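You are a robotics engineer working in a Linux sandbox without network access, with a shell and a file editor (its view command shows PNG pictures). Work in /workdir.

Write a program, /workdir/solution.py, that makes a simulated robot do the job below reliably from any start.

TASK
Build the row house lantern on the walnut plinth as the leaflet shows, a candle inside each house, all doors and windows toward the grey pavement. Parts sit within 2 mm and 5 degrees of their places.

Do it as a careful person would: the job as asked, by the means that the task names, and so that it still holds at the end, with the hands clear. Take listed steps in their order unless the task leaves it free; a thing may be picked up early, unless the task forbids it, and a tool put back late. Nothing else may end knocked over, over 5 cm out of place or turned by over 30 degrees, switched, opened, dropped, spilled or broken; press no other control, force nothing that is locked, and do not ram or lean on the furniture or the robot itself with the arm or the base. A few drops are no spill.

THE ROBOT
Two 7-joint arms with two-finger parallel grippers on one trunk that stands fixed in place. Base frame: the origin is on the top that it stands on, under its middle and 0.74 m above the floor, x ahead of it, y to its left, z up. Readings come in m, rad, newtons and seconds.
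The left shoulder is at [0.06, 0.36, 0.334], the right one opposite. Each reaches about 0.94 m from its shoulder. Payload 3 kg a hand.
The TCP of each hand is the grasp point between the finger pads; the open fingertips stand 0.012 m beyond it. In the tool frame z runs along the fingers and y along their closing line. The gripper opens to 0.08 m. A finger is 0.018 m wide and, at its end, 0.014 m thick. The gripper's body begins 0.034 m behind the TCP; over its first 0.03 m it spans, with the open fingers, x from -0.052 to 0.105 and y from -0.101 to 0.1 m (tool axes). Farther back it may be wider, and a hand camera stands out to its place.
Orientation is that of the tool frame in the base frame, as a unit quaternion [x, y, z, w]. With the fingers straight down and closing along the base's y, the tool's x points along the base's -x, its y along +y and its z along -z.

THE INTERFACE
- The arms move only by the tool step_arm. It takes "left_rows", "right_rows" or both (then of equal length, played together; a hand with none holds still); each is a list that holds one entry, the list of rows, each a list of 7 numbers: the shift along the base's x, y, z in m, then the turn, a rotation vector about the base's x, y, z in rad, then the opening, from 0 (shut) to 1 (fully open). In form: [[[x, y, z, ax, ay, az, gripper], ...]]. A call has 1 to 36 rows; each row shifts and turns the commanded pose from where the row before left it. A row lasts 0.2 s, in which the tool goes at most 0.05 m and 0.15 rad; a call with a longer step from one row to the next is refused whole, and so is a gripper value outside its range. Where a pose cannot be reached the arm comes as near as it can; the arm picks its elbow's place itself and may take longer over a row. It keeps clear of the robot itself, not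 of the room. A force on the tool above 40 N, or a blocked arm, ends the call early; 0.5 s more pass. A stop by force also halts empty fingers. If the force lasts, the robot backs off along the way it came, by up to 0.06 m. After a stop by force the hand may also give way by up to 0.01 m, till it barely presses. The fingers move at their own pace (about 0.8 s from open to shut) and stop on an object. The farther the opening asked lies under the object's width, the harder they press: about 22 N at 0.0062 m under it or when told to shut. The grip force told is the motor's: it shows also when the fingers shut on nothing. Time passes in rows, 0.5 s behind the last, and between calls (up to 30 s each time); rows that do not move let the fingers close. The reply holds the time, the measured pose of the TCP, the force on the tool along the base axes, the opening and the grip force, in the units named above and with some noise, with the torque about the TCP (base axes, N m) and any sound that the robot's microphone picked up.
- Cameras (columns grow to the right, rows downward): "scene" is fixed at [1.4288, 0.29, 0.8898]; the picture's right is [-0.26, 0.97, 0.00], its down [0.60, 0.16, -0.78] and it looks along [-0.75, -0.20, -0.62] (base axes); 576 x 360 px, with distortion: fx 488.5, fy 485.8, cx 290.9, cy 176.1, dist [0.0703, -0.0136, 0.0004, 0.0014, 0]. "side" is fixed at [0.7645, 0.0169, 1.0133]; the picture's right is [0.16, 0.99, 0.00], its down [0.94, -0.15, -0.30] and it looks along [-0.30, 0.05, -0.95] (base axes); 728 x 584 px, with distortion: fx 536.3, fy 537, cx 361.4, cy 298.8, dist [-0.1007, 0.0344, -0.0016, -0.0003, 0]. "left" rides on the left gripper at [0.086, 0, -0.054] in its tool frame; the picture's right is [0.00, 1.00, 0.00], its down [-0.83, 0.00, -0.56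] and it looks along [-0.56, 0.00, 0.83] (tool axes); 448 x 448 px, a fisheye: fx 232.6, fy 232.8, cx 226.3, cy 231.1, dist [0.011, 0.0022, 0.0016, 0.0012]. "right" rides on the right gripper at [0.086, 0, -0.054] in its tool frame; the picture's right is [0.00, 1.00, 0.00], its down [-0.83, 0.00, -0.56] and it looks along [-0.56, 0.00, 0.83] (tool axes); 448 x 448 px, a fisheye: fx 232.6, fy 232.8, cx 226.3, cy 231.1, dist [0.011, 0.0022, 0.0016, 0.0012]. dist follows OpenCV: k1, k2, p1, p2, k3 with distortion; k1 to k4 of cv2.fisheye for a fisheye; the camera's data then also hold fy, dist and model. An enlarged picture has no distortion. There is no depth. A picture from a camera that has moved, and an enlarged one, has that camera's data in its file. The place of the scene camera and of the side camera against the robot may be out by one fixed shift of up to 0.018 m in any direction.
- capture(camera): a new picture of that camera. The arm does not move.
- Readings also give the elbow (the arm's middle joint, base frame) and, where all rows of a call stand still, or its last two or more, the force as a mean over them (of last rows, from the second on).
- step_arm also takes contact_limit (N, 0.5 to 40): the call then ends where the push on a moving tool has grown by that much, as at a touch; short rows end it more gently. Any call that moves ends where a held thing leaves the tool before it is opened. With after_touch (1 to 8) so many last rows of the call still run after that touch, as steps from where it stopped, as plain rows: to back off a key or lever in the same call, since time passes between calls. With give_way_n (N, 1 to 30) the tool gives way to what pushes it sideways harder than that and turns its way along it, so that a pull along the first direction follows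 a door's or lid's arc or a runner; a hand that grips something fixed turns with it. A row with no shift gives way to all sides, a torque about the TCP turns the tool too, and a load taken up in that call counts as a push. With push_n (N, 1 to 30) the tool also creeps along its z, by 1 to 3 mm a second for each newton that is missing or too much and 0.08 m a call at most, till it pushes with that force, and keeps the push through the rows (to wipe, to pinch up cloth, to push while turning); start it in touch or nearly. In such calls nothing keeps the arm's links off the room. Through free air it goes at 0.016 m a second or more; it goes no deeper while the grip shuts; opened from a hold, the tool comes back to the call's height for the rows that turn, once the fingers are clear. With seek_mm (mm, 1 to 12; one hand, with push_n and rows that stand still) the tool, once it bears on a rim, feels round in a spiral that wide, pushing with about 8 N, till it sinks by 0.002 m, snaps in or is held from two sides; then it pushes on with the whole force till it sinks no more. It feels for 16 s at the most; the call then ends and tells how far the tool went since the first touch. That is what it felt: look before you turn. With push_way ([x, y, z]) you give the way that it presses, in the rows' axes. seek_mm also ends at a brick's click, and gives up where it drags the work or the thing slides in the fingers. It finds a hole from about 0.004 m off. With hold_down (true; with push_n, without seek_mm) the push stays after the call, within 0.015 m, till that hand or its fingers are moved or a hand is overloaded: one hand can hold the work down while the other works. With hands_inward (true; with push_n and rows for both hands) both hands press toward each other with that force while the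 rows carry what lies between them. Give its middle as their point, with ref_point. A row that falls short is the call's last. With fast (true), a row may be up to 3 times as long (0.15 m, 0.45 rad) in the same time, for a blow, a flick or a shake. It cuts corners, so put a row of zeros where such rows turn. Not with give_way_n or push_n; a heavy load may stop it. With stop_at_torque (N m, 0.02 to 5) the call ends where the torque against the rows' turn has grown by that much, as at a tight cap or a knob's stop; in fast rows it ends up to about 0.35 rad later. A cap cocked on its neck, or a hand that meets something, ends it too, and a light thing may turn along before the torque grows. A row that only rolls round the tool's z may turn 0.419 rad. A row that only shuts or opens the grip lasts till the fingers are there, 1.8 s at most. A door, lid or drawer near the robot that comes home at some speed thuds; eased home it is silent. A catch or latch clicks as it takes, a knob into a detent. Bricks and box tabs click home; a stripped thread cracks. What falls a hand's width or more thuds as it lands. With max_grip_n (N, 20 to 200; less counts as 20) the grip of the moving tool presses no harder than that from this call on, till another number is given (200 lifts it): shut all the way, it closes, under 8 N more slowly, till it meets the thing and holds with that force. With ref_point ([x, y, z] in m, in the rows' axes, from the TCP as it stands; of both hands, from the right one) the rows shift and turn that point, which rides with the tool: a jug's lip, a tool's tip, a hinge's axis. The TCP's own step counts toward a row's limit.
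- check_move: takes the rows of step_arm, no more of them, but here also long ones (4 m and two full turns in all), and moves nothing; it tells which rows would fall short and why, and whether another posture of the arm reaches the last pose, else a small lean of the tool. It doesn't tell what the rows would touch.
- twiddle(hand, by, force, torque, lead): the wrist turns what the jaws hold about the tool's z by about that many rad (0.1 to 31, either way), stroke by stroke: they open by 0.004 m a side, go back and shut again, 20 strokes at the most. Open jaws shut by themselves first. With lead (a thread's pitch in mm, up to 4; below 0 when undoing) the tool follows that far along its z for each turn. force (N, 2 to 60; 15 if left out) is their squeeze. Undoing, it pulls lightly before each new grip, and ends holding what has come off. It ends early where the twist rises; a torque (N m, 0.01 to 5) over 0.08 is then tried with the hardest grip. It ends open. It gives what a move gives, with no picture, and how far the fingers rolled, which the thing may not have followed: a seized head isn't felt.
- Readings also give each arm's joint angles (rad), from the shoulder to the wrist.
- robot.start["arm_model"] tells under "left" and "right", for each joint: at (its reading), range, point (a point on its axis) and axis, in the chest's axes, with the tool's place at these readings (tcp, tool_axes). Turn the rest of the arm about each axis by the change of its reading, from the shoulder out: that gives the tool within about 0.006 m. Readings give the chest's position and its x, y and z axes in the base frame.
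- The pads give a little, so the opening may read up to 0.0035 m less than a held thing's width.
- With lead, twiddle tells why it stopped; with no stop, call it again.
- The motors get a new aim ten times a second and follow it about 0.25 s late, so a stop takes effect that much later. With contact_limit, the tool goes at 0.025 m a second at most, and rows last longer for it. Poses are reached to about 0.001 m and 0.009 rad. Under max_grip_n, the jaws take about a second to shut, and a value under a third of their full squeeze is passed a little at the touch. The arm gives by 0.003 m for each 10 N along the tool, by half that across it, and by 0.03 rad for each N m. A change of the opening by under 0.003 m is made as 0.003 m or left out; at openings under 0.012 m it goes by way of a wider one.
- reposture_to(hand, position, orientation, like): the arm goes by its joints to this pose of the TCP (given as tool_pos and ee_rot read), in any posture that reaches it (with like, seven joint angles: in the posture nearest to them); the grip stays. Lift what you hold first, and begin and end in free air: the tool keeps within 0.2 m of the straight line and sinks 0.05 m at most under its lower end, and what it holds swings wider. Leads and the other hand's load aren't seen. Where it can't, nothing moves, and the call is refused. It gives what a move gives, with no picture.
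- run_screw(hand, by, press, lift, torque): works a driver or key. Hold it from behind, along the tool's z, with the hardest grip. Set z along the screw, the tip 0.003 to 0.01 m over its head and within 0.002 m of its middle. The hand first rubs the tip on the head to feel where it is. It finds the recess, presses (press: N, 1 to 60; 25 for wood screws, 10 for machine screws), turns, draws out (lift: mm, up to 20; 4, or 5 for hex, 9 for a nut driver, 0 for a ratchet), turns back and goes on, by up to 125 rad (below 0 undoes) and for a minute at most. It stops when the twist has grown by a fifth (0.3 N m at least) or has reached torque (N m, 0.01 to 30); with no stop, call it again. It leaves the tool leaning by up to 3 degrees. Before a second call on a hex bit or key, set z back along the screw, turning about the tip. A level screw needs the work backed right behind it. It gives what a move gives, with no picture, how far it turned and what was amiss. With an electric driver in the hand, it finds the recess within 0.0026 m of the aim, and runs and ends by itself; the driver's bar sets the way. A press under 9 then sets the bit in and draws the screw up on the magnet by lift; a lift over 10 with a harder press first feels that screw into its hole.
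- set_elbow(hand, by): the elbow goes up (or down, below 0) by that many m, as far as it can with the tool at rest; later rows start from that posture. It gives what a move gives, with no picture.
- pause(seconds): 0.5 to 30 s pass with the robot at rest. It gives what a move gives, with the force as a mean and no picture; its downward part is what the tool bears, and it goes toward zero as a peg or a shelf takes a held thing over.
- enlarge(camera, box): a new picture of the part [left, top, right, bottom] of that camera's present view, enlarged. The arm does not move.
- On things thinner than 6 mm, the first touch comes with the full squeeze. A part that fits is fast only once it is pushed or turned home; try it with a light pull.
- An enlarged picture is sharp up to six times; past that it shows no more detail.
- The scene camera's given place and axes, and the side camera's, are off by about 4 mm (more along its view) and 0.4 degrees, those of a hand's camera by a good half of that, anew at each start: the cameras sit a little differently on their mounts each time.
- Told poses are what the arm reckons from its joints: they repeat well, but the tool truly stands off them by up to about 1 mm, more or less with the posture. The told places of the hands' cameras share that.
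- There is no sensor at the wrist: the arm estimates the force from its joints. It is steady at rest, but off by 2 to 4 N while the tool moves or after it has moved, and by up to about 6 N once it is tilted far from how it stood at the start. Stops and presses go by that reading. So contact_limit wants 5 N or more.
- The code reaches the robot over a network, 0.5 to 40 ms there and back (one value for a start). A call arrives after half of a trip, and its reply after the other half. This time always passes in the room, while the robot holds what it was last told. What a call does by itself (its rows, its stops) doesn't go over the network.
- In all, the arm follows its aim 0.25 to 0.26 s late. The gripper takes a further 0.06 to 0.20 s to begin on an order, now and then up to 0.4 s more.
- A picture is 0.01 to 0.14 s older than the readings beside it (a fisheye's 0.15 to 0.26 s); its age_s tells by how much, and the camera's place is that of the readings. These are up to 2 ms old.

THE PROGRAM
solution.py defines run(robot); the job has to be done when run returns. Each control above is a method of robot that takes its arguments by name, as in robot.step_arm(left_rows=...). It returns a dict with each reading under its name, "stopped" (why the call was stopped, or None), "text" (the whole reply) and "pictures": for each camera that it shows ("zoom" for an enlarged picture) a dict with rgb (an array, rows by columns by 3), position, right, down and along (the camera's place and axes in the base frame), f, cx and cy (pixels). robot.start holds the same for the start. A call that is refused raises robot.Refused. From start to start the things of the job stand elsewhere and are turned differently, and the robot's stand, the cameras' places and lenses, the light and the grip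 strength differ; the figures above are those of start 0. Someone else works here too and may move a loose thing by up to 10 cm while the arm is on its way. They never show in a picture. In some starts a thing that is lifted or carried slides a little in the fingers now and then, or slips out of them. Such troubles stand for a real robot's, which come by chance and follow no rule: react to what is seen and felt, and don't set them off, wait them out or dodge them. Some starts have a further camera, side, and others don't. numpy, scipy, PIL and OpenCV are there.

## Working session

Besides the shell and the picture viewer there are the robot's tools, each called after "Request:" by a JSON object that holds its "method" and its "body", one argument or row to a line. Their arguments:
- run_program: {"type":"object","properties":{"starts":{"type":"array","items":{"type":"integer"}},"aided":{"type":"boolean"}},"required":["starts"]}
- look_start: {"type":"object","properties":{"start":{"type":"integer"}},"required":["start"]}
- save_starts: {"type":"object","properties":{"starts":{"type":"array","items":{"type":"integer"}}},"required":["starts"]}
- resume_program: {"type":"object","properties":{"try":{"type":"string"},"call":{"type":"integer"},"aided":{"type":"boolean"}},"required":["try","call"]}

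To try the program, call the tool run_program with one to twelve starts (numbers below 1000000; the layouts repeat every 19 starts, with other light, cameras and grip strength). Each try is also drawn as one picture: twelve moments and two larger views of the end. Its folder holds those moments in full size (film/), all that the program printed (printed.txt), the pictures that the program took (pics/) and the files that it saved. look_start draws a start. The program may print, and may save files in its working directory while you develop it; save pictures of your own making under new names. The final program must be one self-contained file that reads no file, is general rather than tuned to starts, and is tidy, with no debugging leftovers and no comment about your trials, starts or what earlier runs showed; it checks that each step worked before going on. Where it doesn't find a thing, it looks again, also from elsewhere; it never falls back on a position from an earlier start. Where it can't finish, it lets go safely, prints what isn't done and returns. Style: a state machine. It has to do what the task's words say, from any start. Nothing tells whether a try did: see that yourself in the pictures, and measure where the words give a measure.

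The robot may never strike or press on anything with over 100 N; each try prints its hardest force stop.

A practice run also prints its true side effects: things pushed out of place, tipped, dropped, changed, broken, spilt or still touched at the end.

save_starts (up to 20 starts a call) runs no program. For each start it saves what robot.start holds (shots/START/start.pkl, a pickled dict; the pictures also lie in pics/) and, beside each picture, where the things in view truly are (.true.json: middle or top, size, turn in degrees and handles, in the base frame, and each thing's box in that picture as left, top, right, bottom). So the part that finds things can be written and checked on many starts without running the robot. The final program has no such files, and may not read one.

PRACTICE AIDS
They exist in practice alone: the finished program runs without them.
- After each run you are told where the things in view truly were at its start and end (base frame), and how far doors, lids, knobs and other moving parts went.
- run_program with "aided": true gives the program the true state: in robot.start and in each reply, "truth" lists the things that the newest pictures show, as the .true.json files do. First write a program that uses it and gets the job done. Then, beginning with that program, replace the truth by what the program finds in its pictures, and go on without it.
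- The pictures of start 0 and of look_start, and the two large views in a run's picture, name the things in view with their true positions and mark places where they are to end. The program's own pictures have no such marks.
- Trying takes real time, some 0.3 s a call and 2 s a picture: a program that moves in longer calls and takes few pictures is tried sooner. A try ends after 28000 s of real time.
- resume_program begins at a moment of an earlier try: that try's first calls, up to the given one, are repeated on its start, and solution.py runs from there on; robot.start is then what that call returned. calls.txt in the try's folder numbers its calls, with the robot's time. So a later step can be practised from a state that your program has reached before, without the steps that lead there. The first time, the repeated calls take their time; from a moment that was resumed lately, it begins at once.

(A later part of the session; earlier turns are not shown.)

```bash
cd /workdir/dev/src; cat p0_head.py p2_kit.py p3_world.py; cat ../x_log.py
```

```text
"""Builds the row house lantern on its plinth.

The hand cameras find every thing by fitting a model of its edges and colours to
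enlarged pictures.  A planner tests each grip against models of the arms and of all
that stands on the table.  A state machine takes the parts in the leaflet's order:
locate, plan, grasp, carry, seat, verify.
"""
import heapq
import itertools
from collections import Counter
from dataclasses import dataclass
from enum import Enum, auto
from functools import cached_property

import cv2
import numpy as np
from scipy.spatial.transform import Rotation

MM = 1e-3
DEG = np.pi / 180
X, Y, Z = np.eye(3)


# ---------------------------------------------------------------- poses

def turn(vector):
    """The rotation matrix of a rotation vector."""
    return cv2.Rodrigues(np.asarray(vector, float))[0]


def turn_between(start, end):
    """The rotation vector that takes one rotation matrix to another."""
    return Rotation.from_matrix(end @ start.T).as_rotvec()


def pose(position=(0, 0, 0), rotation=np.eye(3)):
    result = np.eye(4)
    result[:3, :3], result[:3, 3] = rotation, position
    return result


def inverse(frame):
    return pose(-frame[:3, :3].T @ frame[:3, 3], frame[:3, :3].T)


def carry(frame, points):
    """Points given in a frame, as seen from that frame's parent."""
    return points @ frame[:3, :3].T + frame[:3, 3]


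def shifted(frame, shift):
    return pose(frame[:3, 3] + shift, frame[:3, :3])


def nudged(frame, step, pivot):
    """A frame shifted by step[:3] and turned by step[3:] about a pivot."""
    rotation = turn(step[3:])
    return pose(pivot + step[:3] + rotation @ (frame[:3, 3] - pivot), rotation @ frame[:3, :3])


def heading(frame):
    return np.arctan2(frame[1, 0] - frame[0, 1], frame[0, 0] + frame[1, 1])


def level(azimuth):
    return np.array([np.cos(azimuth), np.sin(azimuth), 0])


def levelled(frame):
    return pose(frame[:3, 3], turn(heading(frame) * Z))


def lean(frame):
    """The angle between a frame's z and the vertical."""
    return np.arccos(np.clip(frame[2, 2], -1, 1))


def wrapped(angle):
    return (angle + np.pi) % (2 * np.pi) - np.pi


def length(vectors):
    return np.linalg.norm(vectors, axis=-1)


def unit(vectors):
    return vectors / (length(vectors)[..., None] + 1e-15)


def dots(first, second):
    return np.einsum('...i,...i', first, second)
# ---------------------------------------------------------------- the kit (sizes in mm)

WIDTH, DEPTH = 28, 26
GROUND_HEIGHT, UPPER_HEIGHT = 42, 36
SLAB, PITCH, ROW, DISC = 16, 58.5, 5, 0.4
TREE_PEGS = ((-108, -15, SLAB), (108, -15, SLAB))
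FLAT_PEG, MANSARD_PEG = (12, 10, 14), (-8, 12, 27)
TRAY_FLOOR = 5


def facade(x, half, low, high, paint, out=0.3):
    corners = ((-half, low), (half, low), (half, high), (-half, high))
    return patch([(x + a, -DEPTH - out, z) for a, z in corners], paint)


def window(x, half, low, high):
    return [facade(x, half, low + 1, high - 0.5, '-', 0.2),
            facade(x, half + 1.7, low - 2, low + 0.3, 'white', 0.6),
            facade(x, half + 1.7, high, high + 3, 'white', 0.5)]


def peg(x, y, z):
    return lathed([(0, z), (4, z), (4, z + 7.8), (2.8, z + 9), (0, z + 9)], 'pale', x, y, 16)


def storey(paint, height, front):
    top = height + 5
    return Shape([boxy([(24, 22, 0), (WIDTH, DEPTH, 0), (WIDTH, DEPTH, height), (23.1, 21.1, height),
                  (23.1, 21.1, top - 1.3), (21.8, 19.8, top), (19.3, 17.3, top), (19.3, 17.3, height - 4),
                  (24, 22, height - 4), (24, 22, 0)],
                 f'{paint} {paint} {paint} pale pale pale - - -')] + front)


def ground_floor(paint):
    door = [facade(-13.3, 8, 0.5, 34, 'white'), facade(-13.3, 6, 1, 31, '-', 0.5)]
    return storey(paint, GROUND_HEIGHT, door + window(10.6, 8.2, 14, 33))


def upper_floor(paint):
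    return storey(paint, UPPER_HEIGHT, window(-12, 5.4, 9, 28) + window(12, 5.4, 9, 28))


def roof(profile, paint):
    return boxy([(0, 0, 8), (24, 22, 8), (24, 22, 0), (WIDTH, DEPTH, 0)] + profile,
                '- - ' + f'{paint} ' * (len(profile) + 1))


def gable_roof():
    return Shape([roof([(WIDTH, DEPTH, 9), (0.2, DEPTH, 35), (0, 0, 35)], 'navy'),
                  patch([(x, -DEPTH - 0.4, 16.4 + z) for x, z in circle(5, 16)], 'white')])


def flat_roof():
    return Shape([roof([(WIDTH, DEPTH, 14), (0, 0, 14)], 'white'), peg(*FLAT_PEG),
                  block((-WIDTH, WIDTH), (-DEPTH, -20), (14, 20), 'white')])


def mansard_roof():
    return Shape([roof([(WIDTH, DEPTH, 9), (19.2, DEPTH, 27), (0, 0, 27)], 'slate'), peg(*MANSARD_PEG),
                  facade(-9, 4.2, 10, 21, 'white', 1), facade(9, 4.2, 10, 21, 'white', 1)])


def candle():
    return Shape([lathed([(0, 0), (17.5, 0), (17.5, 16.6), (0, 16.6)], 'white'),
                  lathed([(0, 17), (1.5, 17), (4, 22), (0.8, 31.5), (0, 31.5)], 'yellow', sides=12)])


def chimney_pot():
    return Shape([lathed([(4.5, 0), (7, 0), (7, 18), (8, 18), (8, 22), (4.5, 22), (4.5, 0)],
                         'clay clay clay clay clay -', sides=20)], 1.5 * MM)


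def tree():
    return Shape([lathed([(0, 0), (12, 0), (12, 14), (4, 14), (4, 26), (6.5, 26), (13, 33), (13, 48), (3, 64), (0, 64)],
                         '- - - - green green green green green', sides=20)])


def wedge(x, i, j):
    """One of the four corners of the socket at x."""
    def ring(inset, z):
        a, b, leg = 23.1 - inset, 21.1 - inset, 18 - 3.4 * inset
        return [(x + i * u, ROW + j * v, z) for u, v in ((a, b), (a - leg, b), (a, b - leg))][::i * j]
    rings = [ring(0, SLAB), ring(0, SLAB + 3.8), ring(1.2, SLAB + 5)]
    return loft([[np.mean(rings[0], 0)] * 3, *rings, [np.mean(rings[-1], 0)] * 3], 'pale')


def plinth():
    rounding = [(1.4, 0), (0.3, 0.5), (0, 1.6), (0, SLAB - 1.6), (0.3, SLAB - 0.5), (1.4, SLAB)]
    lofts = [boxy([(0, 0, 0), *((125 - inset, 45 - inset, z) for inset, z in rounding), (0, 0, SLAB)], 'walnut'),
             block((-87.3, 87.3), (-42.2, -25.2), (SLAB, SLAB + 1.3), 'grey')]
    for x in (-PITCH, 0, PITCH):
        lofts.append(patch([(x + a, ROW + b, SLAB + DISC) for a, b in circle(17.5, 24)], 'yellow'))
        lofts += [wedge(x, i, j) for i in (-1, 1) for j in (-1, 1)]
    return Shape(lofts + [peg(*where) for where in TREE_PEGS], 3 * MM)


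def tray():
    """The outside of a tray, and its floor and rims as its bulk."""
    a, b, height = 126, 123, 12
    rims = [block((-a - 1, a + 1), side * np.array([b - 8, b + 1]), (0, height)) for side in (-1, 1)]
    rims += [block(side * np.array([a - 8, a + 1]), (-b - 1, b + 1), (0, height)) for side in (-1, 1)]
    return Shape([block((-a, a), (-b, b), (0, height - 1), 'wood')], 8 * MM,
                 rims + [block((-a, a), (-b, b), (0, TRAY_FLOOR))])


def leaflet():
    """The leaflet's face with its dark view from above, and the board with its stand as its bulk."""
    sheet, panel = (patch([(xs[i], y, zs[j]) for i, j in ((0, 0), (1, 0), (1, 1), (0, 1))], paint)
                    for xs, y, zs, paint in (((-211, 211), 0, (0, 305), 'white'), ((11, 191), -0.5, (13, 77), '-')))
    return Shape([sheet, panel], 10 * MM, [block((-213, 213), (-1, 40), (0, 308))])


def holds(height, shifts=(), heights=(), across=None):
    """Where the pads may lie, the best first: closing axis (y is 1), shift along the face, height."""
    along = [(0, height)] + [(0, z) for z in heights] + [(s * x, height) for x in shifts for s in (-1, 1)]
    crosswise = [] if across is None else [(0, x, z - height + across) for x, z in along]
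    return [(1, x, z) for x, z in along] + crosswise


class Kind:
    """A sort of thing.

    paint is the colour that picks it out, pads says where it may be held, and a spun one is round.
    rests are the turns in which it can lie on a table, the right one first.
    """

    def __init__(self, name, shape, paint, pads=(), rests=((X, 0),), spun=False, width=2 * DEPTH):
        self.name, self.shape, self.paint, self.pads, self.spun = name, shape, paint, pads, spun
        self.rests = [turn(axis * angle * DEG) for axis, angle in rests]
        self.widths = 2 * WIDTH * MM, width * MM


def box_rests(sideways, *more):
    return (X, 0), (Y, sideways), (Y, -sideways), (X, 90), (X, -90), *more


COLOURS = ('red', 'teal', 'yellow')
GROUND = {paint: Kind(f'{paint} ground floor', ground_floor(paint), paint,
                      holds(33, (11, 19), (37, 22, 10), 33), box_rests(90, (X, 180))) for paint in COLOURS}
UPPER = {paint: Kind(f'{paint} upper floor', upper_floor(paint), paint,
                     holds(27, (11, 19), (31, 18, 10), 27), box_rests(90, (X, 180))) for paint in COLOURS}
GABLE = Kind('gable roof', gable_roof(), 'navy', holds(15, (9,), (18, 21), 12), box_rests(137))
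FLAT = Kind('flat roof', flat_roof(), 'white', holds(12.5, (11, 19), (15, 17.5, 7), 12.5), box_rests(90, (X, 175)))
MANSARD = Kind('mansard roof', mansard_roof(), 'slate', holds(17, (10,), (20, 23), 12), box_rests(116, (X, 167)))
CANDLE = Kind('candle', candle(), 'white', holds(17, (), (19.5, 8)), ((Y, 0), (Y, 90), (Y, 139)), True, 35)
CHIMNEY = Kind('chimney pot', chimney_pot(), 'clay', holds(17, (7,), (21, 13, 6)), ((Y, 0), (Y, 87), (Y, 180)), True, 16)
TREE = Kind('tree', tree(), 'green', holds(42, (4,), (47, 36)), ((Y, 0), (Y, 88)), True, 26)
PLINTH = Kind('plinth', plinth(), 'walnut')
TRAY = Kind('tray', tray(), 'wood')
LEAFLET = Kind('leaflet', leaflet(), 'white', rests=((X, -30),))
# ---------------------------------------------------------------- things and the room that they take

@dataclass(eq=False)
class Thing:
    """A shape at a pose in the base frame."""
    shape: Shape
    frame: np.ndarray
    kind: Kind = None

    @property
    def centre(self):
        return carry(self.frame, self.shape.centre)

    def at(self, frame):
        return Thing(self.shape, frame, self.kind)

    def distance(self, points, reach):
        """How far points lie from the thing, or the reach where they lie farther."""
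        local = carry(inverse(self.frame), points)
        result = np.zeros(len(points)) + reach
        near = (np.abs(local - self.shape.centre) - self.shape.half).max(1) < reach
        if near.any():
            result[near] = np.minimum(result[near], self.shape.distance(local[near]))
        return result

    def hides(self, eye, points):
        rays, towards = unit(points - eye), self.centre - eye
        result = length(towards - (rays @ towards)[:, None] * rays) < self.shape.radius
        if result.any():
            back = inverse(self.frame)
            result[result] = self.shape.crossed(carry(back, eye), carry(back, points[result]))
        return result


def clearance(things, points, radii=0.0, reach=20 * MM):
    """The least room between balls and things, up to a reach."""
    radii = np.zeros(len(points)) + radii
    low, high = (points - radii[:, None]).min(0), (points + radii[:, None]).max(0)
    for thing in things:
        span = np.abs(thing.frame[:3, :3]) @ thing.shape.half + reach
        if (thing.centre + span > low).all() and (thing.centre - span < high).all():
            reach = min(reach, (thing.distance(points, radii + reach) - radii).min())
    return reach


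def fixture(lofts, x=0.0, y=0.0):
    return Thing(Shape(lofts, 1.0), pose((x, y, 0)))


def column(profile, x=0.0):
    return lathed([(0, profile[0][1]), *profile, (0, profile[-1][1])], '-', x)


TABLE = fixture([block((-1500, 1500), (-1500, 1500), (-200, 0))])
MAST = fixture([column([(52, 0), (52, 64), (32, 64), (32, 113), (18, 113), (18, 900)]),
                block((-74, 77), (-30, 30), (92, 114)), column([(41, 92), (41, 130)], -74)])
PEDESTAL = column([(105, 0), (105, 140), (76, 140), (76, 260), (90, 260), (90, 760)])

FINGER = Shape([loft([[(x * a, y, z) for x, y in ((1, 0), (1, thick), (-1, thick), (-1, 0))] for a, thick, z in (
    (0, 0, -34), (10.5, 26, -34), (10.5, 26, -24), (9, 14, 1), (9, 14, 12), (0, 0, 12))], '-')], 2.5 * MM)
PALM = Shape([boxy([(0, 0, -125), (32, 102, -125), (32, 102, -85), (20, 102, -45), (18, 100, -34), (0, 0, -34)], '-'),
              block((-52, -28), (-16, 16), (-80, -43))], 6 * MM)
CAMERA_BODY = Shape([block((78, 112), (-16, 16), (-80, -46)), block((30, 90), (-10, 10), (-100, -70))], 5 * MM)
PAD_CENTRE, WIDE_OPEN = 3.25 * MM, 80 * MM


def finger_frames(gap):
    return [pose(side * gap / 2 * Y, turn(Z * np.pi * (side < 0))) for side in (1, -1)]


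def hand_points(gap):
    """Points on the hand's surface in the tool frame; those of the fingers come first."""
    return np.concatenate([carry(frame, FINGER.hull) for frame in finger_frames(gap)] + [PALM.hull, CAMERA_BODY.hull])


def hand_turn(azimuth, tilt=0.0):
    """Fingers down and camera toward an azimuth; a tilt about the closing line raises the camera."""
    return turn(azimuth * Z) @ np.diag([1.0, -1, -1]) @ turn(tilt * Y)


def hand_azimuth(frame):
    return np.arctan2(frame[0, 1], -frame[1, 1])
import pickle as _pk, time as _time, traceback as _tb
_OUT=[]
def _say(*a): print('   ',*a)
class _Log:
    def __init__(s,robot): s.r=robot; s.start=robot.start; s.Refused=robot.Refused; s.log=[]; s.n=0; s.t=0; s.truth={}
    def __getattr__(s,name):
        f=getattr(s.r,name)
        def call(**kw):
            s.n+=1; t=_time.time()
            try: rep=f(**kw)
            except s.Refused as e: s.log.append((name,kw,str(e),0)); raise
            c=dict(rep); c['pictures']={k:{a:b for a,b in v.items() if a!='rgb'} for k,v in rep.get('pictures',{}).items()}
            s.t=rep.get('time',s.t); s.last=rep
            if rep.get('stopped'): _say('stopped@%d:'%s.n,str(rep['stopped'])[8:90])
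            if name=='check_move' and 'would fall short' in rep['text']: _say('refused way@%d'%s.n)
            s.log.append((name,kw,c,_time.time()-t)); return rep
        return call
def _fs(fit): return 'e%.2f p%.2f s%.0f'%(fit.edges,fit.paint,fit.seen*1e3)
def _err(thing):
    tr=[t for t in (getattr(_ROBOT,'last',{}).get('truth') or [])]
    if not tr: return ''
    t=min(tr,key=lambda t:length(np.array(t['centre'])-thing.centre)); d=(thing.frame[:3,3]-np.array(t['centre']))[:2]*1e3
    if length(d)>30: return ''
    return 'err %.1f %.1f y%.1f'%(*d,0 if thing.kind.spun else wrapped(heading(thing.frame)-t['yaw']*DEG)/DEG)
def _wrap(owner,name,after):
    f=getattr(owner,name) if not isinstance(owner,dict) else owner[name]
    def g(*a,**k):
        r=f(*a,**k); after(r,*a); return r
    if isinstance(owner,dict): owner[name]=g
    else: setattr(owner,name,g)
_wrap(Builder,'refit',lambda r,b,t,p,*a:_say('refit@%d'%_ROBOT.n,t.kind.name,_fs(r),'moved',((r.thing.frame-t.frame)[:3,3]*1e3).round(1),_err(r.thing)))
_wrap(globals(),'settle_held',lambda r,t,p:_say('held@%d'%_ROBOT.n,_fs(r),'moved',((r.thing.frame-t.frame)[:3,3]@p.tool[:3,:3]*1e3).round(1),'turn %.1f'%(mismatch(r.thing,t.frame)[2]/DEG),_err(r.thing)))
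_wrap(Scene,'examine',lambda r,s,k,rests,spot,pics,c:_STATE=='inspect' and _say('examine@%d'%_ROBOT.n,r.thing.kind.name,len(rests),_fs(r),'lead %.0f lean %.0f'%(min(r.lead*1e3,999),lean(r.thing.frame)/DEG),_err(r.thing)))
_wrap(Builder,'follow_build',lambda r,b,*a:_say('build@%d'%_ROBOT.n,r,_err(b.plinth)))
_wrap(Arm,'feel_down',lambda r,a,*x:_say('feel %.1f'%(r*1e3),'force',a.force.round(1)))
_wrap(globals(),'mismatch',lambda r,*a:_STATE=='verify' and _say('mismatch %.2f %.2f mm %.1f deg'%(r[0]*1e3,r[1]*1e3,r[2]/DEG),((inverse(a[1])@a[0].frame)[:2,3]*1e3).round(1)))
_wrap(Arm,'trim',lambda r,a,e:_say('trim',((a.tool-e)[:3,3]*1e3).round(1)))
def _bundle(cam,things,pics):
    n=6+4*len(things)+6*len(pics); F=np.zeros(n); F[:3]=(2*MM)**-2; F[3:6]=(.2*DEG)**-2
    for k,t in enumerate(things): F[6+4*k:10+4*k]=np.array([5*MM,5*MM,1*MM,(.01 if t.kind.spun else 5)*DEG])**-2
    o=6+4*len(things)
    for i in range(len(pics)): F[o+6*i:o+6*i+6]=[(.5*MM)**-2]*3+[(.04*DEG)**-2]*3
    moved=np.zeros(n)
    for reach in (2,1.5,1,.7,.5,.5):
        M=np.diag(F); g=-F*moved
        for i,p in enumerate(pics):
            for k,t in enumerate(things):
                ol=Outline.of(t,p,lambda P:p.shows(P,[c for c in things if c is not t]))
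                if len(ol.points)<8: continue
                off,w=ol.offsets(p,reach*MM); J=np.zeros((len(off),n)); J[:,6+4*k:10+4*k]=ol.leverage(t.centre)[:,[0,1,2,5]]
                J[:,:6]=J[:,o+6*i:o+6*i+6]=-ol.leverage(p.eye)@np.kron(np.eye(2),p.frame[:3,:3]); M+=J.T*w@J; g+=J.T*w@off
        s=np.linalg.solve(M,g); moved+=s
        for k,t in enumerate(things): a=s[6+4*k:10+4*k]; t.frame=nudged(t.frame,np.r_[a[:3],0,0,a[3]],t.centre)
        cam.error=cam.error@pose(s[:3],turn(s[3:6]))
        for i,p in enumerate(pics): a=s[o+6*i:o+6*i+6]; p.told=p.told@cam.error@pose(a[:3],turn(a[3:]))@inverse(cam.error)
    return moved[:6]
def _measure(b):
    cam=b.camera; pics=[]; c=b.plinth.centre+.04*Z
    for az in (-90,-135,180,135,90,45,0,-45):
        if b.go_to([cam.viewpoint(c,heading(b.plinth.frame)+az*DEG,sl*DEG,d) for d in(.3,.36,.45) for sl in(50,40,28)]): pics.append(cam.picture_of(c,.145))
    steps=[s for s in b.steps if s in b.placed and s.kind is not CANDLE]; things=[b.plinth]+[b.placed[s] for s in steps]
    m=_bundle(cam,things,pics); print('MEASURE',len(pics),'views; camera',(m[:3]*1e3).round(1),(m[3:]/DEG).round(2))
    for s in steps:
        e=inverse(b.plinth.frame@s.place)@b.placed[s].frame
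        print('OFF %-20s %d %5.1f %5.1f %5.1f yaw %4.1f'%(s.kind.name,s.panel,*(e[:3,3]*1e3),0 if s.kind.spun else heading(e)/DEG))
_finish=Builder.finish
def _fin(b):
    try:
        if b.placed and not b.arm.load: _measure(b)
    except Exception: _tb.print_exc()
    return _finish(b)
Builder.finish=_fin
_STATE=None; _T0=_time.time(); _SNAP=[]
def _snapshot(b): return dict(n=_ROBOT.n,state=_STATE,things=[(t.kind.name,t.kind is PLINTH,t.frame.copy()) for t in b.scene.things],cams={a.name:(c.error.copy(),c.gains) for a,c in b.cameras.items()},
    load=b.arm and b.arm.load and (b.arm.load.kind.name,b.arm.load.frame.copy()),step=b.step and b.steps.index(b.step),placed={b.steps.index(s):b.scene.things.index(t) for s,t in b.placed.items() if t in b.scene.things})
def _state(name):
    f=getattr(Builder,name)
    def g(b):
        global _STATE
        _STATE=name; _SNAP.append(_snapshot(b)); t=_time.process_time()
        r=f(b); cpu=_time.process_time()-t
        extra=''
        if name=='choose': extra='== %s'%b.step
        if name=='plan' and r is State.APPROACH: s=b.stance; extra='%s final=%s az%.0f tilt%.0f gap%.0f at %s'%(b.arm.name,b.errand.final,hand_azimuth(s.tool)/DEG,np.arcsin(s.tool[2,0])/DEG,s.gap*1e3,inverse(s.grip.frame)[:3,3].round(3))
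        if name=='grasp': extra='gap %.1f'%(b.arm.gap*1e3)
        if name in('survey','take_stock'): extra='%d things'%len(b.scene.things)
        if name=='calibrate': extra='%s %s'%((b.camera.error[:3,3]*1e3).round(1),(turn_between(np.eye(3),b.camera.error[:3,:3])/DEG).round(2))
        if extra or cpu>5: print('%s>%s n%d t%.0f real%.0f cpu%.0f %s'%(name,r.name,_ROBOT.n,_ROBOT.t,_time.time()-_T0,cpu,extra))
        return r
    setattr(Builder,name,g)
for _s in State:
    if _s is not State.DONE: _state(_s.name.lower())
_run=run
def run(robot):
    global _ROBOT
    _ROBOT=p=_Log(robot)
    try: _run(p)
    finally: _pk.dump(dict(start=robot.start,log=p.log,snaps=_SNAP),open('calls.pkl','wb'))
```

```bash
cd /workdir/dev/src; cat p4_arm.py p7_plan.py
```

```text
# ---------------------------------------------------------------- the arms

ROW_SHIFT, ROW_TURN, ROWS_PER_CALL = 45 * MM, 0.14, 36
JOINT_MARGIN, ELBOW_BEND, WRIST_OFFSET, WRIST_HEIGHT = 0.1, 0.62, 0.088, 0.21
TOUCH = 7
CRUISE_ROOM, LINK_ROOM, LEAST_ROOM = 15 * MM, 8 * MM, 0.8 * MM
LOOSE, UNSEEN, SAFE_HEIGHT = 0.07, 0.29, 0.42
CLIMBS = np.array([0, 0.03, 0.06, 0.1, 0.16, 0.24, 0.32])
FOREARM = ((0, -0.01, 0.06), (0, 0.075, 0.058), (0.07, 0.085, 0.045), (0.14, 0.065, 0.048),
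           (0.21, 0.02, 0.07), (0.3, 0, 0.075))


class Halted(Exception):
    """A move did not get where it was sent."""


@dataclass
class Way:
    """The tool's poses up to a place above the end, those of the descent, and the arm's last posture."""
    lead: list
    descent: list
    posture: np.ndarray

    @property
    def poses(self):
        return self.lead + self.descent


def eased(steps):
    """Shares of a way that begin and end slowly, none of them longer than one of so many steps."""
    count = int(np.ceil(steps)) + 2
    speeds = np.minimum(1, (np.minimum(np.arange(count), np.arange(count)[::-1]) + 0.7) / 2)
    return np.cumsum(speeds) / speeds.sum()


def glide(start, end, swing=None, about=None, shift=ROW_SHIFT):
    """The tool's poses, row by row, from start to end.

    swing is its turn about the vertical; with about, it keeps to an arc round that point.
    """
    if swing is None:
        swing = wrapped(hand_azimuth(end) - hand_azimuth(start))
    rest = Rotation.from_matrix((turn(swing * Z) @ start[:3, :3]).T @ end[:3, :3]).as_rotvec()
    first, last = start[:3, 3], end[:3, 3]
    span = length(last - first)
    if about is not None:
        near, far = (complex(*(point - about)[:2]) for point in (first, last))
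        spiral = np.log(far / near)
        span = np.hypot(abs(spiral) * max(abs(near), abs(far)), last[2] - first[2])
    poses, steps = [], max(span / shift, (abs(swing) + length(rest)) / ROW_TURN)
    for share in eased(steps) if steps > 1e-3 else []:
        position = first + share * (last - first)
        if about is not None:
            point = near * np.exp(share * spiral)
            position[:2] = about[0] + point.real, about[1] + point.imag
        poses.append(pose(position, turn(share * swing * Z) @ start[:3, :3] @ turn(share * rest)))
    return poses


def bulk_points(gap, load):
    """Some points on the hand and on what it holds, in the tool frame."""
    hand = hand_points(gap)[::3]
    return hand if load is None else np.concatenate([hand, carry(load.frame, load.shape.hull[::4])])


def sweeps_clear(things, poses, points, room):
    """Whether points on the tool keep some room from things in each of the poses."""
    return not poses or clearance(things, np.concatenate([carry(frame, points) for frame in poses]), reach=room) >= room


class Arm:
    """One arm: its readings, a model of its joints and links, and its moves."""

    def __init__(self, robot, name):
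        self.robot, self.name = robot, name
        model = robot.start['arm_model'][name]
        chest = pose(robot.start['chest position'], np.array(robot.start['chest axes']).T)
        self.zero, self.limits = np.array(model['at']), np.array(model['range'])
        self.limits[3, 0] = ELBOW_BEND - JOINT_MARGIN
        self.pivots = carry(chest, np.array(model['point']))
        self.axes = unit(np.array(model['axis'])) @ chest[:3, :3].T
        self.home = chest @ pose(model['tcp'], np.array(model['tool_axes']).T)
        self.twists = np.zeros((7, 4, 4))
        self.twists[:, :3, :3] = np.cross(np.eye(3), self.axes[:, None])
        self.twists[:, :3, 3] = np.cross(self.pivots, self.axes)
        self.base = self.pivots[0] * (1, 1, 0)
        self.pedestal = fixture([PEDESTAL], *self.base[:2])
        self.span = length(self.chain(np.eye(7)[3] * ELBOW_BEND)[1][5] - self.pivots[1])
        self.read(robot.start)
        self.order = min(self.gap, WIDE_OPEN)
        self.load = None

    def read(self, reply):
        rotation = Rotation.from_quat(reply[self.name + '_ee_rot']).as_matrix()
        self.tool = pose(reply[self.name + '_tool_pos'], rotation)
        self.joints = np.array(reply[self.name + '_joint angles'])
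        self.gap = reply[self.name + '_finger_gap']
        self.force = np.array(reply[self.name + '_contact_force'])
        return reply['stopped'] if 'stopped' in reply else None

    # -- the model

    def chain(self, joints):
        """The tool's pose and the joints' pivots and axes in a posture."""
        angles = (joints - self.zero)[:, None, None]
        frames = np.eye(4) + np.sin(angles) * self.twists + (1 - np.cos(angles)) * self.twists @ self.twists
        for i in range(1, 7):
            frames[i] = frames[i - 1] @ frames[i]
        pivots = (frames[:, :3, :3] @ self.pivots[..., None])[..., 0] + frames[:, :3, 3]
        return frames[6] @ self.home, pivots, (frames[:, :3, :3] @ self.axes[..., None])[..., 0]

    def follow(self, joints, poses):
        """The postures that the arm takes along poses, or None where it would near a limit.

        The margin to the limits grows along the way, as the forecast gets less sure.
        """
        first, postures = joints, []
        for target in poses:
            margin = min(JOINT_MARGIN, 0.015 + 0.003 * len(postures))
            low = np.minimum(self.limits[:, 0] + margin, first - 0.02)
            high = np.maximum(self.limits[:, 1] - margin, first + 0.02)
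            before = joints
            for share in (0.5, 1, 1):
                tool, pivots, axes = self.chain(joints)
                error = np.append(target[:3, 3] - tool[:3, 3], cv2.Rodrigues(target[:3, :3] @ tool[:3, :3].T)[0])
                effect = np.hstack([np.cross(axes, tool[:3, 3] - pivots), axes])
                joints = joints + effect @ np.linalg.solve(effect.T @ effect + 1e-7 * np.eye(6), share * error)
            if (joints < low).any() or (joints > high).any() or np.abs(joints - before).max() > 0.45:
                return None
            postures.append(joints)
        return postures

    def links(self, joints):
        """Balls that enclose the links from the elbow to the flange: centres and radii."""
        tool, pivots, axes = self.chain(joints)
        elbow, wrist, back = pivots[3], pivots[5], -tool[:3, 2]
        inward, upward = -np.sign(self.base[1]) * axes[5], np.sign(axes[4] @ (elbow - wrist)) * axes[4]
        balls = [(elbow, 0.11), (pivots[6], 0.058), (pivots[6] + 0.05 * back, 0.05),
                 (tool[:3, 3] + 0.13 * back, 0.06), (tool[:3, 3] + 0.17 * back, 0.05)]
        balls += [(wrist + along * upward + aside * inward, radius) for along, aside, radius in FOREARM]
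        return tuple(np.array(column) for column in zip(*balls))

    def links_clear(self, postures, things):
        if not postures:
            return True
        centres, radii = (np.concatenate(column) for column in zip(*map(self.links, postures)))
        return clearance([thing for thing in things if thing is not self.pedestal], centres, radii) >= LINK_ROOM

    def route(self, joints, start, end, things, gap, load=None, ceiling=LOOSE):
        """A free way up, across above a ceiling and down, or None."""
        hand, laden = bulk_points(gap, None), bulk_points(gap, load)
        swing = wrapped(hand_azimuth(end) - hand_azimuth(start))
        base = ceiling + CRUISE_ROOM - min(carry(frame, laden)[:, 2].min() - frame[2, 3] for frame in (start, end))
        heights = np.unique(np.maximum(base + CLIMBS, min(start[2, 3], end[2, 3])))
        for swing in (swing, swing - 2 * np.pi * np.sign(swing)):
            for height in heights:
                first, last = (shifted(frame, max(0, height - frame[2, 3]) * Z) for frame in (start, end))
                up, across, down = glide(start, first), glide(first, last, swing, self.base), glide(last, end)
                if not sweeps_clear(things, across, laden, CRUISE_ROOM):
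                    continue
                postures = self.follow(joints, up + across + down)
                if postures is None or not self.links_clear(postures[-1:], things):
                    break
                if not sweeps_clear(things, down, hand, LEAST_ROOM):
                    return None
                if self.links_clear(postures[len(up):], things):
                    return Way(up + across, down, postures[-1] if postures else joints)
        return None

    def reaches(self, tool):
        """Whether the wrist can come near enough to a pose of the tool."""
        x, y, z = carry(inverse(tool), self.pivots[1])
        return np.hypot(np.hypot(x, y) - WRIST_OFFSET, z + WRIST_HEIGHT) < self.span

    def bearing(self, point):
        return np.arctan2(*(point[:2] - self.base[:2])[::-1])

    def postures(self, point):
        """The azimuths and elbow swings from which a point may be worked at, the plainest first."""
        azimuth = np.clip(self.bearing(point), -60 * DEG, 60 * DEG)
        return [(azimuth, swing * DEG * np.sign(self.base[1])) for swing in (0, 50, 90, -50)]

    def easy_posture(self, azimuth, swing=0.0):
        """A high posture that points toward an azimuth and has the elbow swung to one side."""
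        hand, joints = np.sign(self.axes[0, 2]), np.array([0, 0.27, 0, 1.55, 0, np.pi - 1.82, 0])
        upright = self.chain(joints)[0]
        for _ in range(round(abs(swing) / 0.1)):
            joints = self.follow(joints + 0.1 * np.sign(swing) * hand * np.array([1, 0, -1, 0, 0, 0, 0]), [upright])[0]
        return joints + azimuth * hand * np.eye(7)[0]

    # -- the moves

    def rows(self, poses):
        return [[*(after[:3, 3] - before[:3, 3]), *turn_between(before[:3, :3], after[:3, :3]), self.order / WIDE_OPEN]
                for before, after in zip([self.tool] + poses, poses)]

    def play(self, rows, **guards):
        """Plays rows; returns why they were stopped, or None."""
        for chunk in np.array_split(rows, -(-len(rows) // ROWS_PER_CALL)) if rows else ():
            stopped = self.read(self.robot.step_arm(**{self.name + '_rows': [chunk.tolist()]}, **guards))
            if stopped:
                return stopped
        return None

    def drive(self, poses):
        """Moves along poses, all the way."""
        stopped = self.play(self.rows(poses))
        if stopped or poses and length(self.tool[:3, 3] - poses[-1][:3, 3]) > 8 * MM:
            raise Halted(stopped or 'the arm fell short')

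    def feel_down(self, end, last_bit):
        """Feels its way down to a pose, slowly over the last bit; returns how far above it the tool stops."""
        for height, shift in ((last_bit, 10 * MM), (0, 2 * MM)):
            if self.play(self.rows(glide(self.tool, shifted(end, height * Z), shift=shift)), contact_limit=TOUCH):
                break
        return self.tool[2, 3] - end[2, 3]

    def trim(self, end):
        """Nudges the tool sideways until it stands exactly over a pose."""
        for _ in range(5):
            error = (end - self.tool)[:3, 3] * (1, 1, 0)
            if length(error) > 0.35 * MM:
                self.play(self.rows([shifted(self.tool, 0.6 * error)]))

    def can_drive(self, poses):
        rows = self.rows(poses[::-1 - len(poses) // ROWS_PER_CALL][::-1])
        return not rows or 'would fall short' not in self.robot.check_move(**{self.name + '_rows': [rows]})['text']

    def grip(self, gap):
        self.order = min(gap, WIDE_OPEN)
        self.play([[0] * 6 + [self.order / WIDE_OPEN]])

    def settle(self):
        self.read(self.robot.pause(seconds=0.5))

    def lift(self, rise):
        self.play(self.rows(glide(self.tool, shifted(self.tool, rise * Z))))

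    def stand(self, azimuth, swing=0.0):
        """Rises clear of everything and goes into an easy posture."""
        first = self.bearing(self.tool[:3, 3])
        if self.tool[2, 3] < SAFE_HEIGHT - 0.05:
            self.lift(max(0, UNSEEN - self.tool[2, 3]))
            high = self.base + np.clip(length((self.tool[:3, 3] - self.base)[:2]), 0.45, 0.6) * level(first) + SAFE_HEIGHT * Z
            ways = [glide(self.tool, pose(high, turn(twist * Z) @ self.tool[:3, :3])) for twist in (0, 0.5, -0.5)]
            self.play(self.rows(next((way for way in ways if self.follow(self.joints, way)), ways[0])))
        for step in np.linspace(first, azimuth, 2 + int(abs(azimuth - first) / (75 * DEG)))[1:]:
            joints = self.easy_posture(step, swing)
            tool = self.chain(joints)[0]
            stopped = self.read(self.robot.reposture_to(
                hand=self.name, position=tool[:3, 3].tolist(), like=joints.tolist(),
                orientation=Rotation.from_matrix(tool[:3, :3]).as_quat().tolist()))
            if stopped:
                raise Halted(stopped)
# ---------------------------------------------------------------- planning grips

MAX_LEAN = 62 * DEG
MARGINS = ((6 * MM, 0.0), (3.5 * MM, 1.0), (2 * MM, 3.0))


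@dataclass(eq=False)
class Grip:
    """How the fingers hold a part: the tool's pose in the part's frame."""
    kind: Kind
    frame: np.ndarray
    width: float
    cost: float = 0.0

    @property
    def load(self):
        return Thing(self.kind.shape, inverse(self.frame), self.kind)


def grips(kind):
    for rank, (axis, shift, height) in enumerate(kind.pads):
        centre = np.array([shift, 0, height] if axis else [0, shift, height]) * MM
        for azimuth in (0,) if kind.spun else (0, 180) if axis else (90, -90):
            for tilt in range(-180, 180, 10):
                rotation = hand_turn(azimuth * DEG, tilt * DEG)
                yield Grip(kind, pose(centre - PAD_CENTRE * rotation[:, 2], rotation), kind.widths[axis], 0.6 * rank)


def spins(kind, frame):
    """The poses in which a part is just as it is in this one."""
    if not kind.spun:
        return [frame]
    first = np.arctan2(frame[2, 1], frame[2, 0]) if lean(frame) > 10 * DEG else -heading(frame)
    return [frame @ pose(rotation=turn((first + angle * DEG) * Z)) for angle in range(0, 360, 12)]


@dataclass(eq=False)
class Stance:
    """The hand on a part at one end of a transfer."""
    planner: 'Planner'
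    grip: Grip
    frame: np.ndarray
    cost: float

    @property
    def tool(self):
        return self.frame @ self.grip.frame

    @cached_property
    def opening(self):
        """The widest gap for which the fingers have room, with the cost of its tightness; or None."""
        things = self.planner.things + [Thing(self.grip.kind.shape, self.frame)]
        for margin, cost in MARGINS:
            gap = self.grip.width + 2 * margin
            if sweeps_clear(things, [self.tool], hand_points(gap), 0.45 * margin):
                return gap, cost
        return None

    @property
    def gap(self):
        return self.opening[0]

    @cached_property
    def way(self):
        return self.planner.way_to(self.tool, self.gap)

    @cached_property
    def is_allowed(self):
        return self.planner.allows(self.way)


def cheapest(options):
    """Those of the options (tuples of stances) that the hand has room for and the arm a way to, by cost."""
    queue = [(sum(stance.cost for stance in option), i, False) for i, option in enumerate(options)]
    heapq.heapify(queue)
    while queue:
        cost, i, measured = heapq.heappop(queue)
        if not measured and all(stance.opening for stance in options[i]):
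            heapq.heappush(queue, (cost + sum(stance.opening[1] for stance in options[i]), i, True))
        elif measured and all(stance.way for stance in options[i]):
            yield options[i]


class Planner:
    """Finds grips and ways for one arm among things.

    Given a posture, it supposes the arm to be in it.  With some whim, it tries other grips than the best.
    """

    def __init__(self, arm, things, posture=None, whim=0):
        self.arm, self.things, self.supposed, self.whim = arm, things + [TABLE], posture is not None, whim
        self.joints = arm.easy_posture(*posture) if self.supposed else arm.joints
        self.tool = arm.chain(self.joints)[0] if self.supposed else arm.tool

    def way_to(self, tool, gap, ceiling=LOOSE):
        return self.arm.route(self.joints, self.tool, tool, self.things, gap, self.arm.load, ceiling)

    def allows(self, way):
        return self.supposed or self.arm.can_drive(way.poses)

    def visit(self, tools, ceiling):
        """A way to the first of these poses that has room round it, or None."""
        points = bulk_points(self.arm.gap, self.arm.load)
        for tool in tools:
            if self.arm.reaches(tool) and sweeps_clear(self.things, [tool], points, LINK_ROOM):
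                way = self.way_to(tool, self.arm.gap, ceiling)
                if way and self.allows(way):
                    return way
        return None

    def stances(self, grip, frames):
        for frame in frames:
            tool = frame @ grip.frame
            tilt, roll = np.pi - lean(tool), abs(tool[2, 1])
            if tilt < MAX_LEAN and roll < 0.5 and self.arm.reaches(tool):
                twist = abs(wrapped(hand_azimuth(tool) - self.arm.bearing(tool[:3, 3])))
                yield Stance(self, grip, frame, grip.cost / 2 + tilt / (20 * DEG) + 10 * roll + 0.2 * twist)

    def transfer(self, part, goals, useful):
        """The best stances for taking up a part and putting it at a useful one of the goals, or None."""
        starts, options, dice = spins(part.kind, part.frame), [], np.random.default_rng(self.whim)
        for grip in grips(part.kind):
            grip.cost += min(self.whim, 3) * dice.random()
            picks = list(self.stances(grip, starts))
            options += itertools.product(picks, self.stances(grip, goals) if picks else ())
        for pick, put in itertools.islice((pair for pair in cheapest(options) if useful(pair[1].frame)), 60):
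            onward = self.arm.route(pick.way.posture, pick.tool, put.tool, self.things, put.gap, pick.grip.load)
            if onward and pick.is_allowed and put.is_allowed:
                return pick, put
        return None

    def delivery(self, grip, goals, useful):
        """The best stance for putting the part that is held at a useful one of the goals, or None."""
        options = [(put,) for put in self.stances(grip, goals)]
        return next((put for put, in cheapest(options) if useful(put.frame) and put.is_allowed), None)


def anywhere(frame):
    return True


# ---------------------------------------------------------------- the leaflet's steps

@dataclass(eq=False)
class Step:
    """One part's place in the plinth's frame, its panel on the leaflet and the step just under it."""
    panel: int
    kind: Kind
    place: np.ndarray
    under: 'Step' = None

    def __str__(self):
        return f'the {self.kind.name} of panel {self.panel}'

    @property
    def support(self):
        """The step that this one mates with; None for the plinth."""
        return self.under if self.under and self.under.kind is not CANDLE else None


def leaflet_steps():
    steps, tops = [], {}

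    def add(panel, kind, house, x=0, y=0, z=0):
        place = pose(np.array([(house - 1) * PITCH + x, ROW + y, SLAB + z]) * MM)
        tops[house] = Step(panel, kind, place, tops.get(house))
        steps.append(tops[house])

    eaves = GROUND_HEIGHT + UPPER_HEIGHT
    for house in range(3):
        add(2, CANDLE, house, z=DISC)
    for panel, kinds, height in ((3, GROUND, 0), (4, UPPER, GROUND_HEIGHT)):
        for house, paint in enumerate(COLOURS):
            add(panel, kinds[paint], house, z=height)
    add(5, UPPER['teal'], 1, z=eaves)
    add(6, GABLE, 0, z=eaves)
    add(6, MANSARD, 2, z=eaves)
    add(6, FLAT, 1, z=eaves + UPPER_HEIGHT)
    add(7, CHIMNEY, 2, *MANSARD_PEG + eaves * Z)
    add(7, CHIMNEY, 1, *FLAT_PEG + (eaves + UPPER_HEIGHT) * Z)
    return steps + [Step(8, TREE, pose(np.array(where) * MM)) for where in TREE_PEGS]
```

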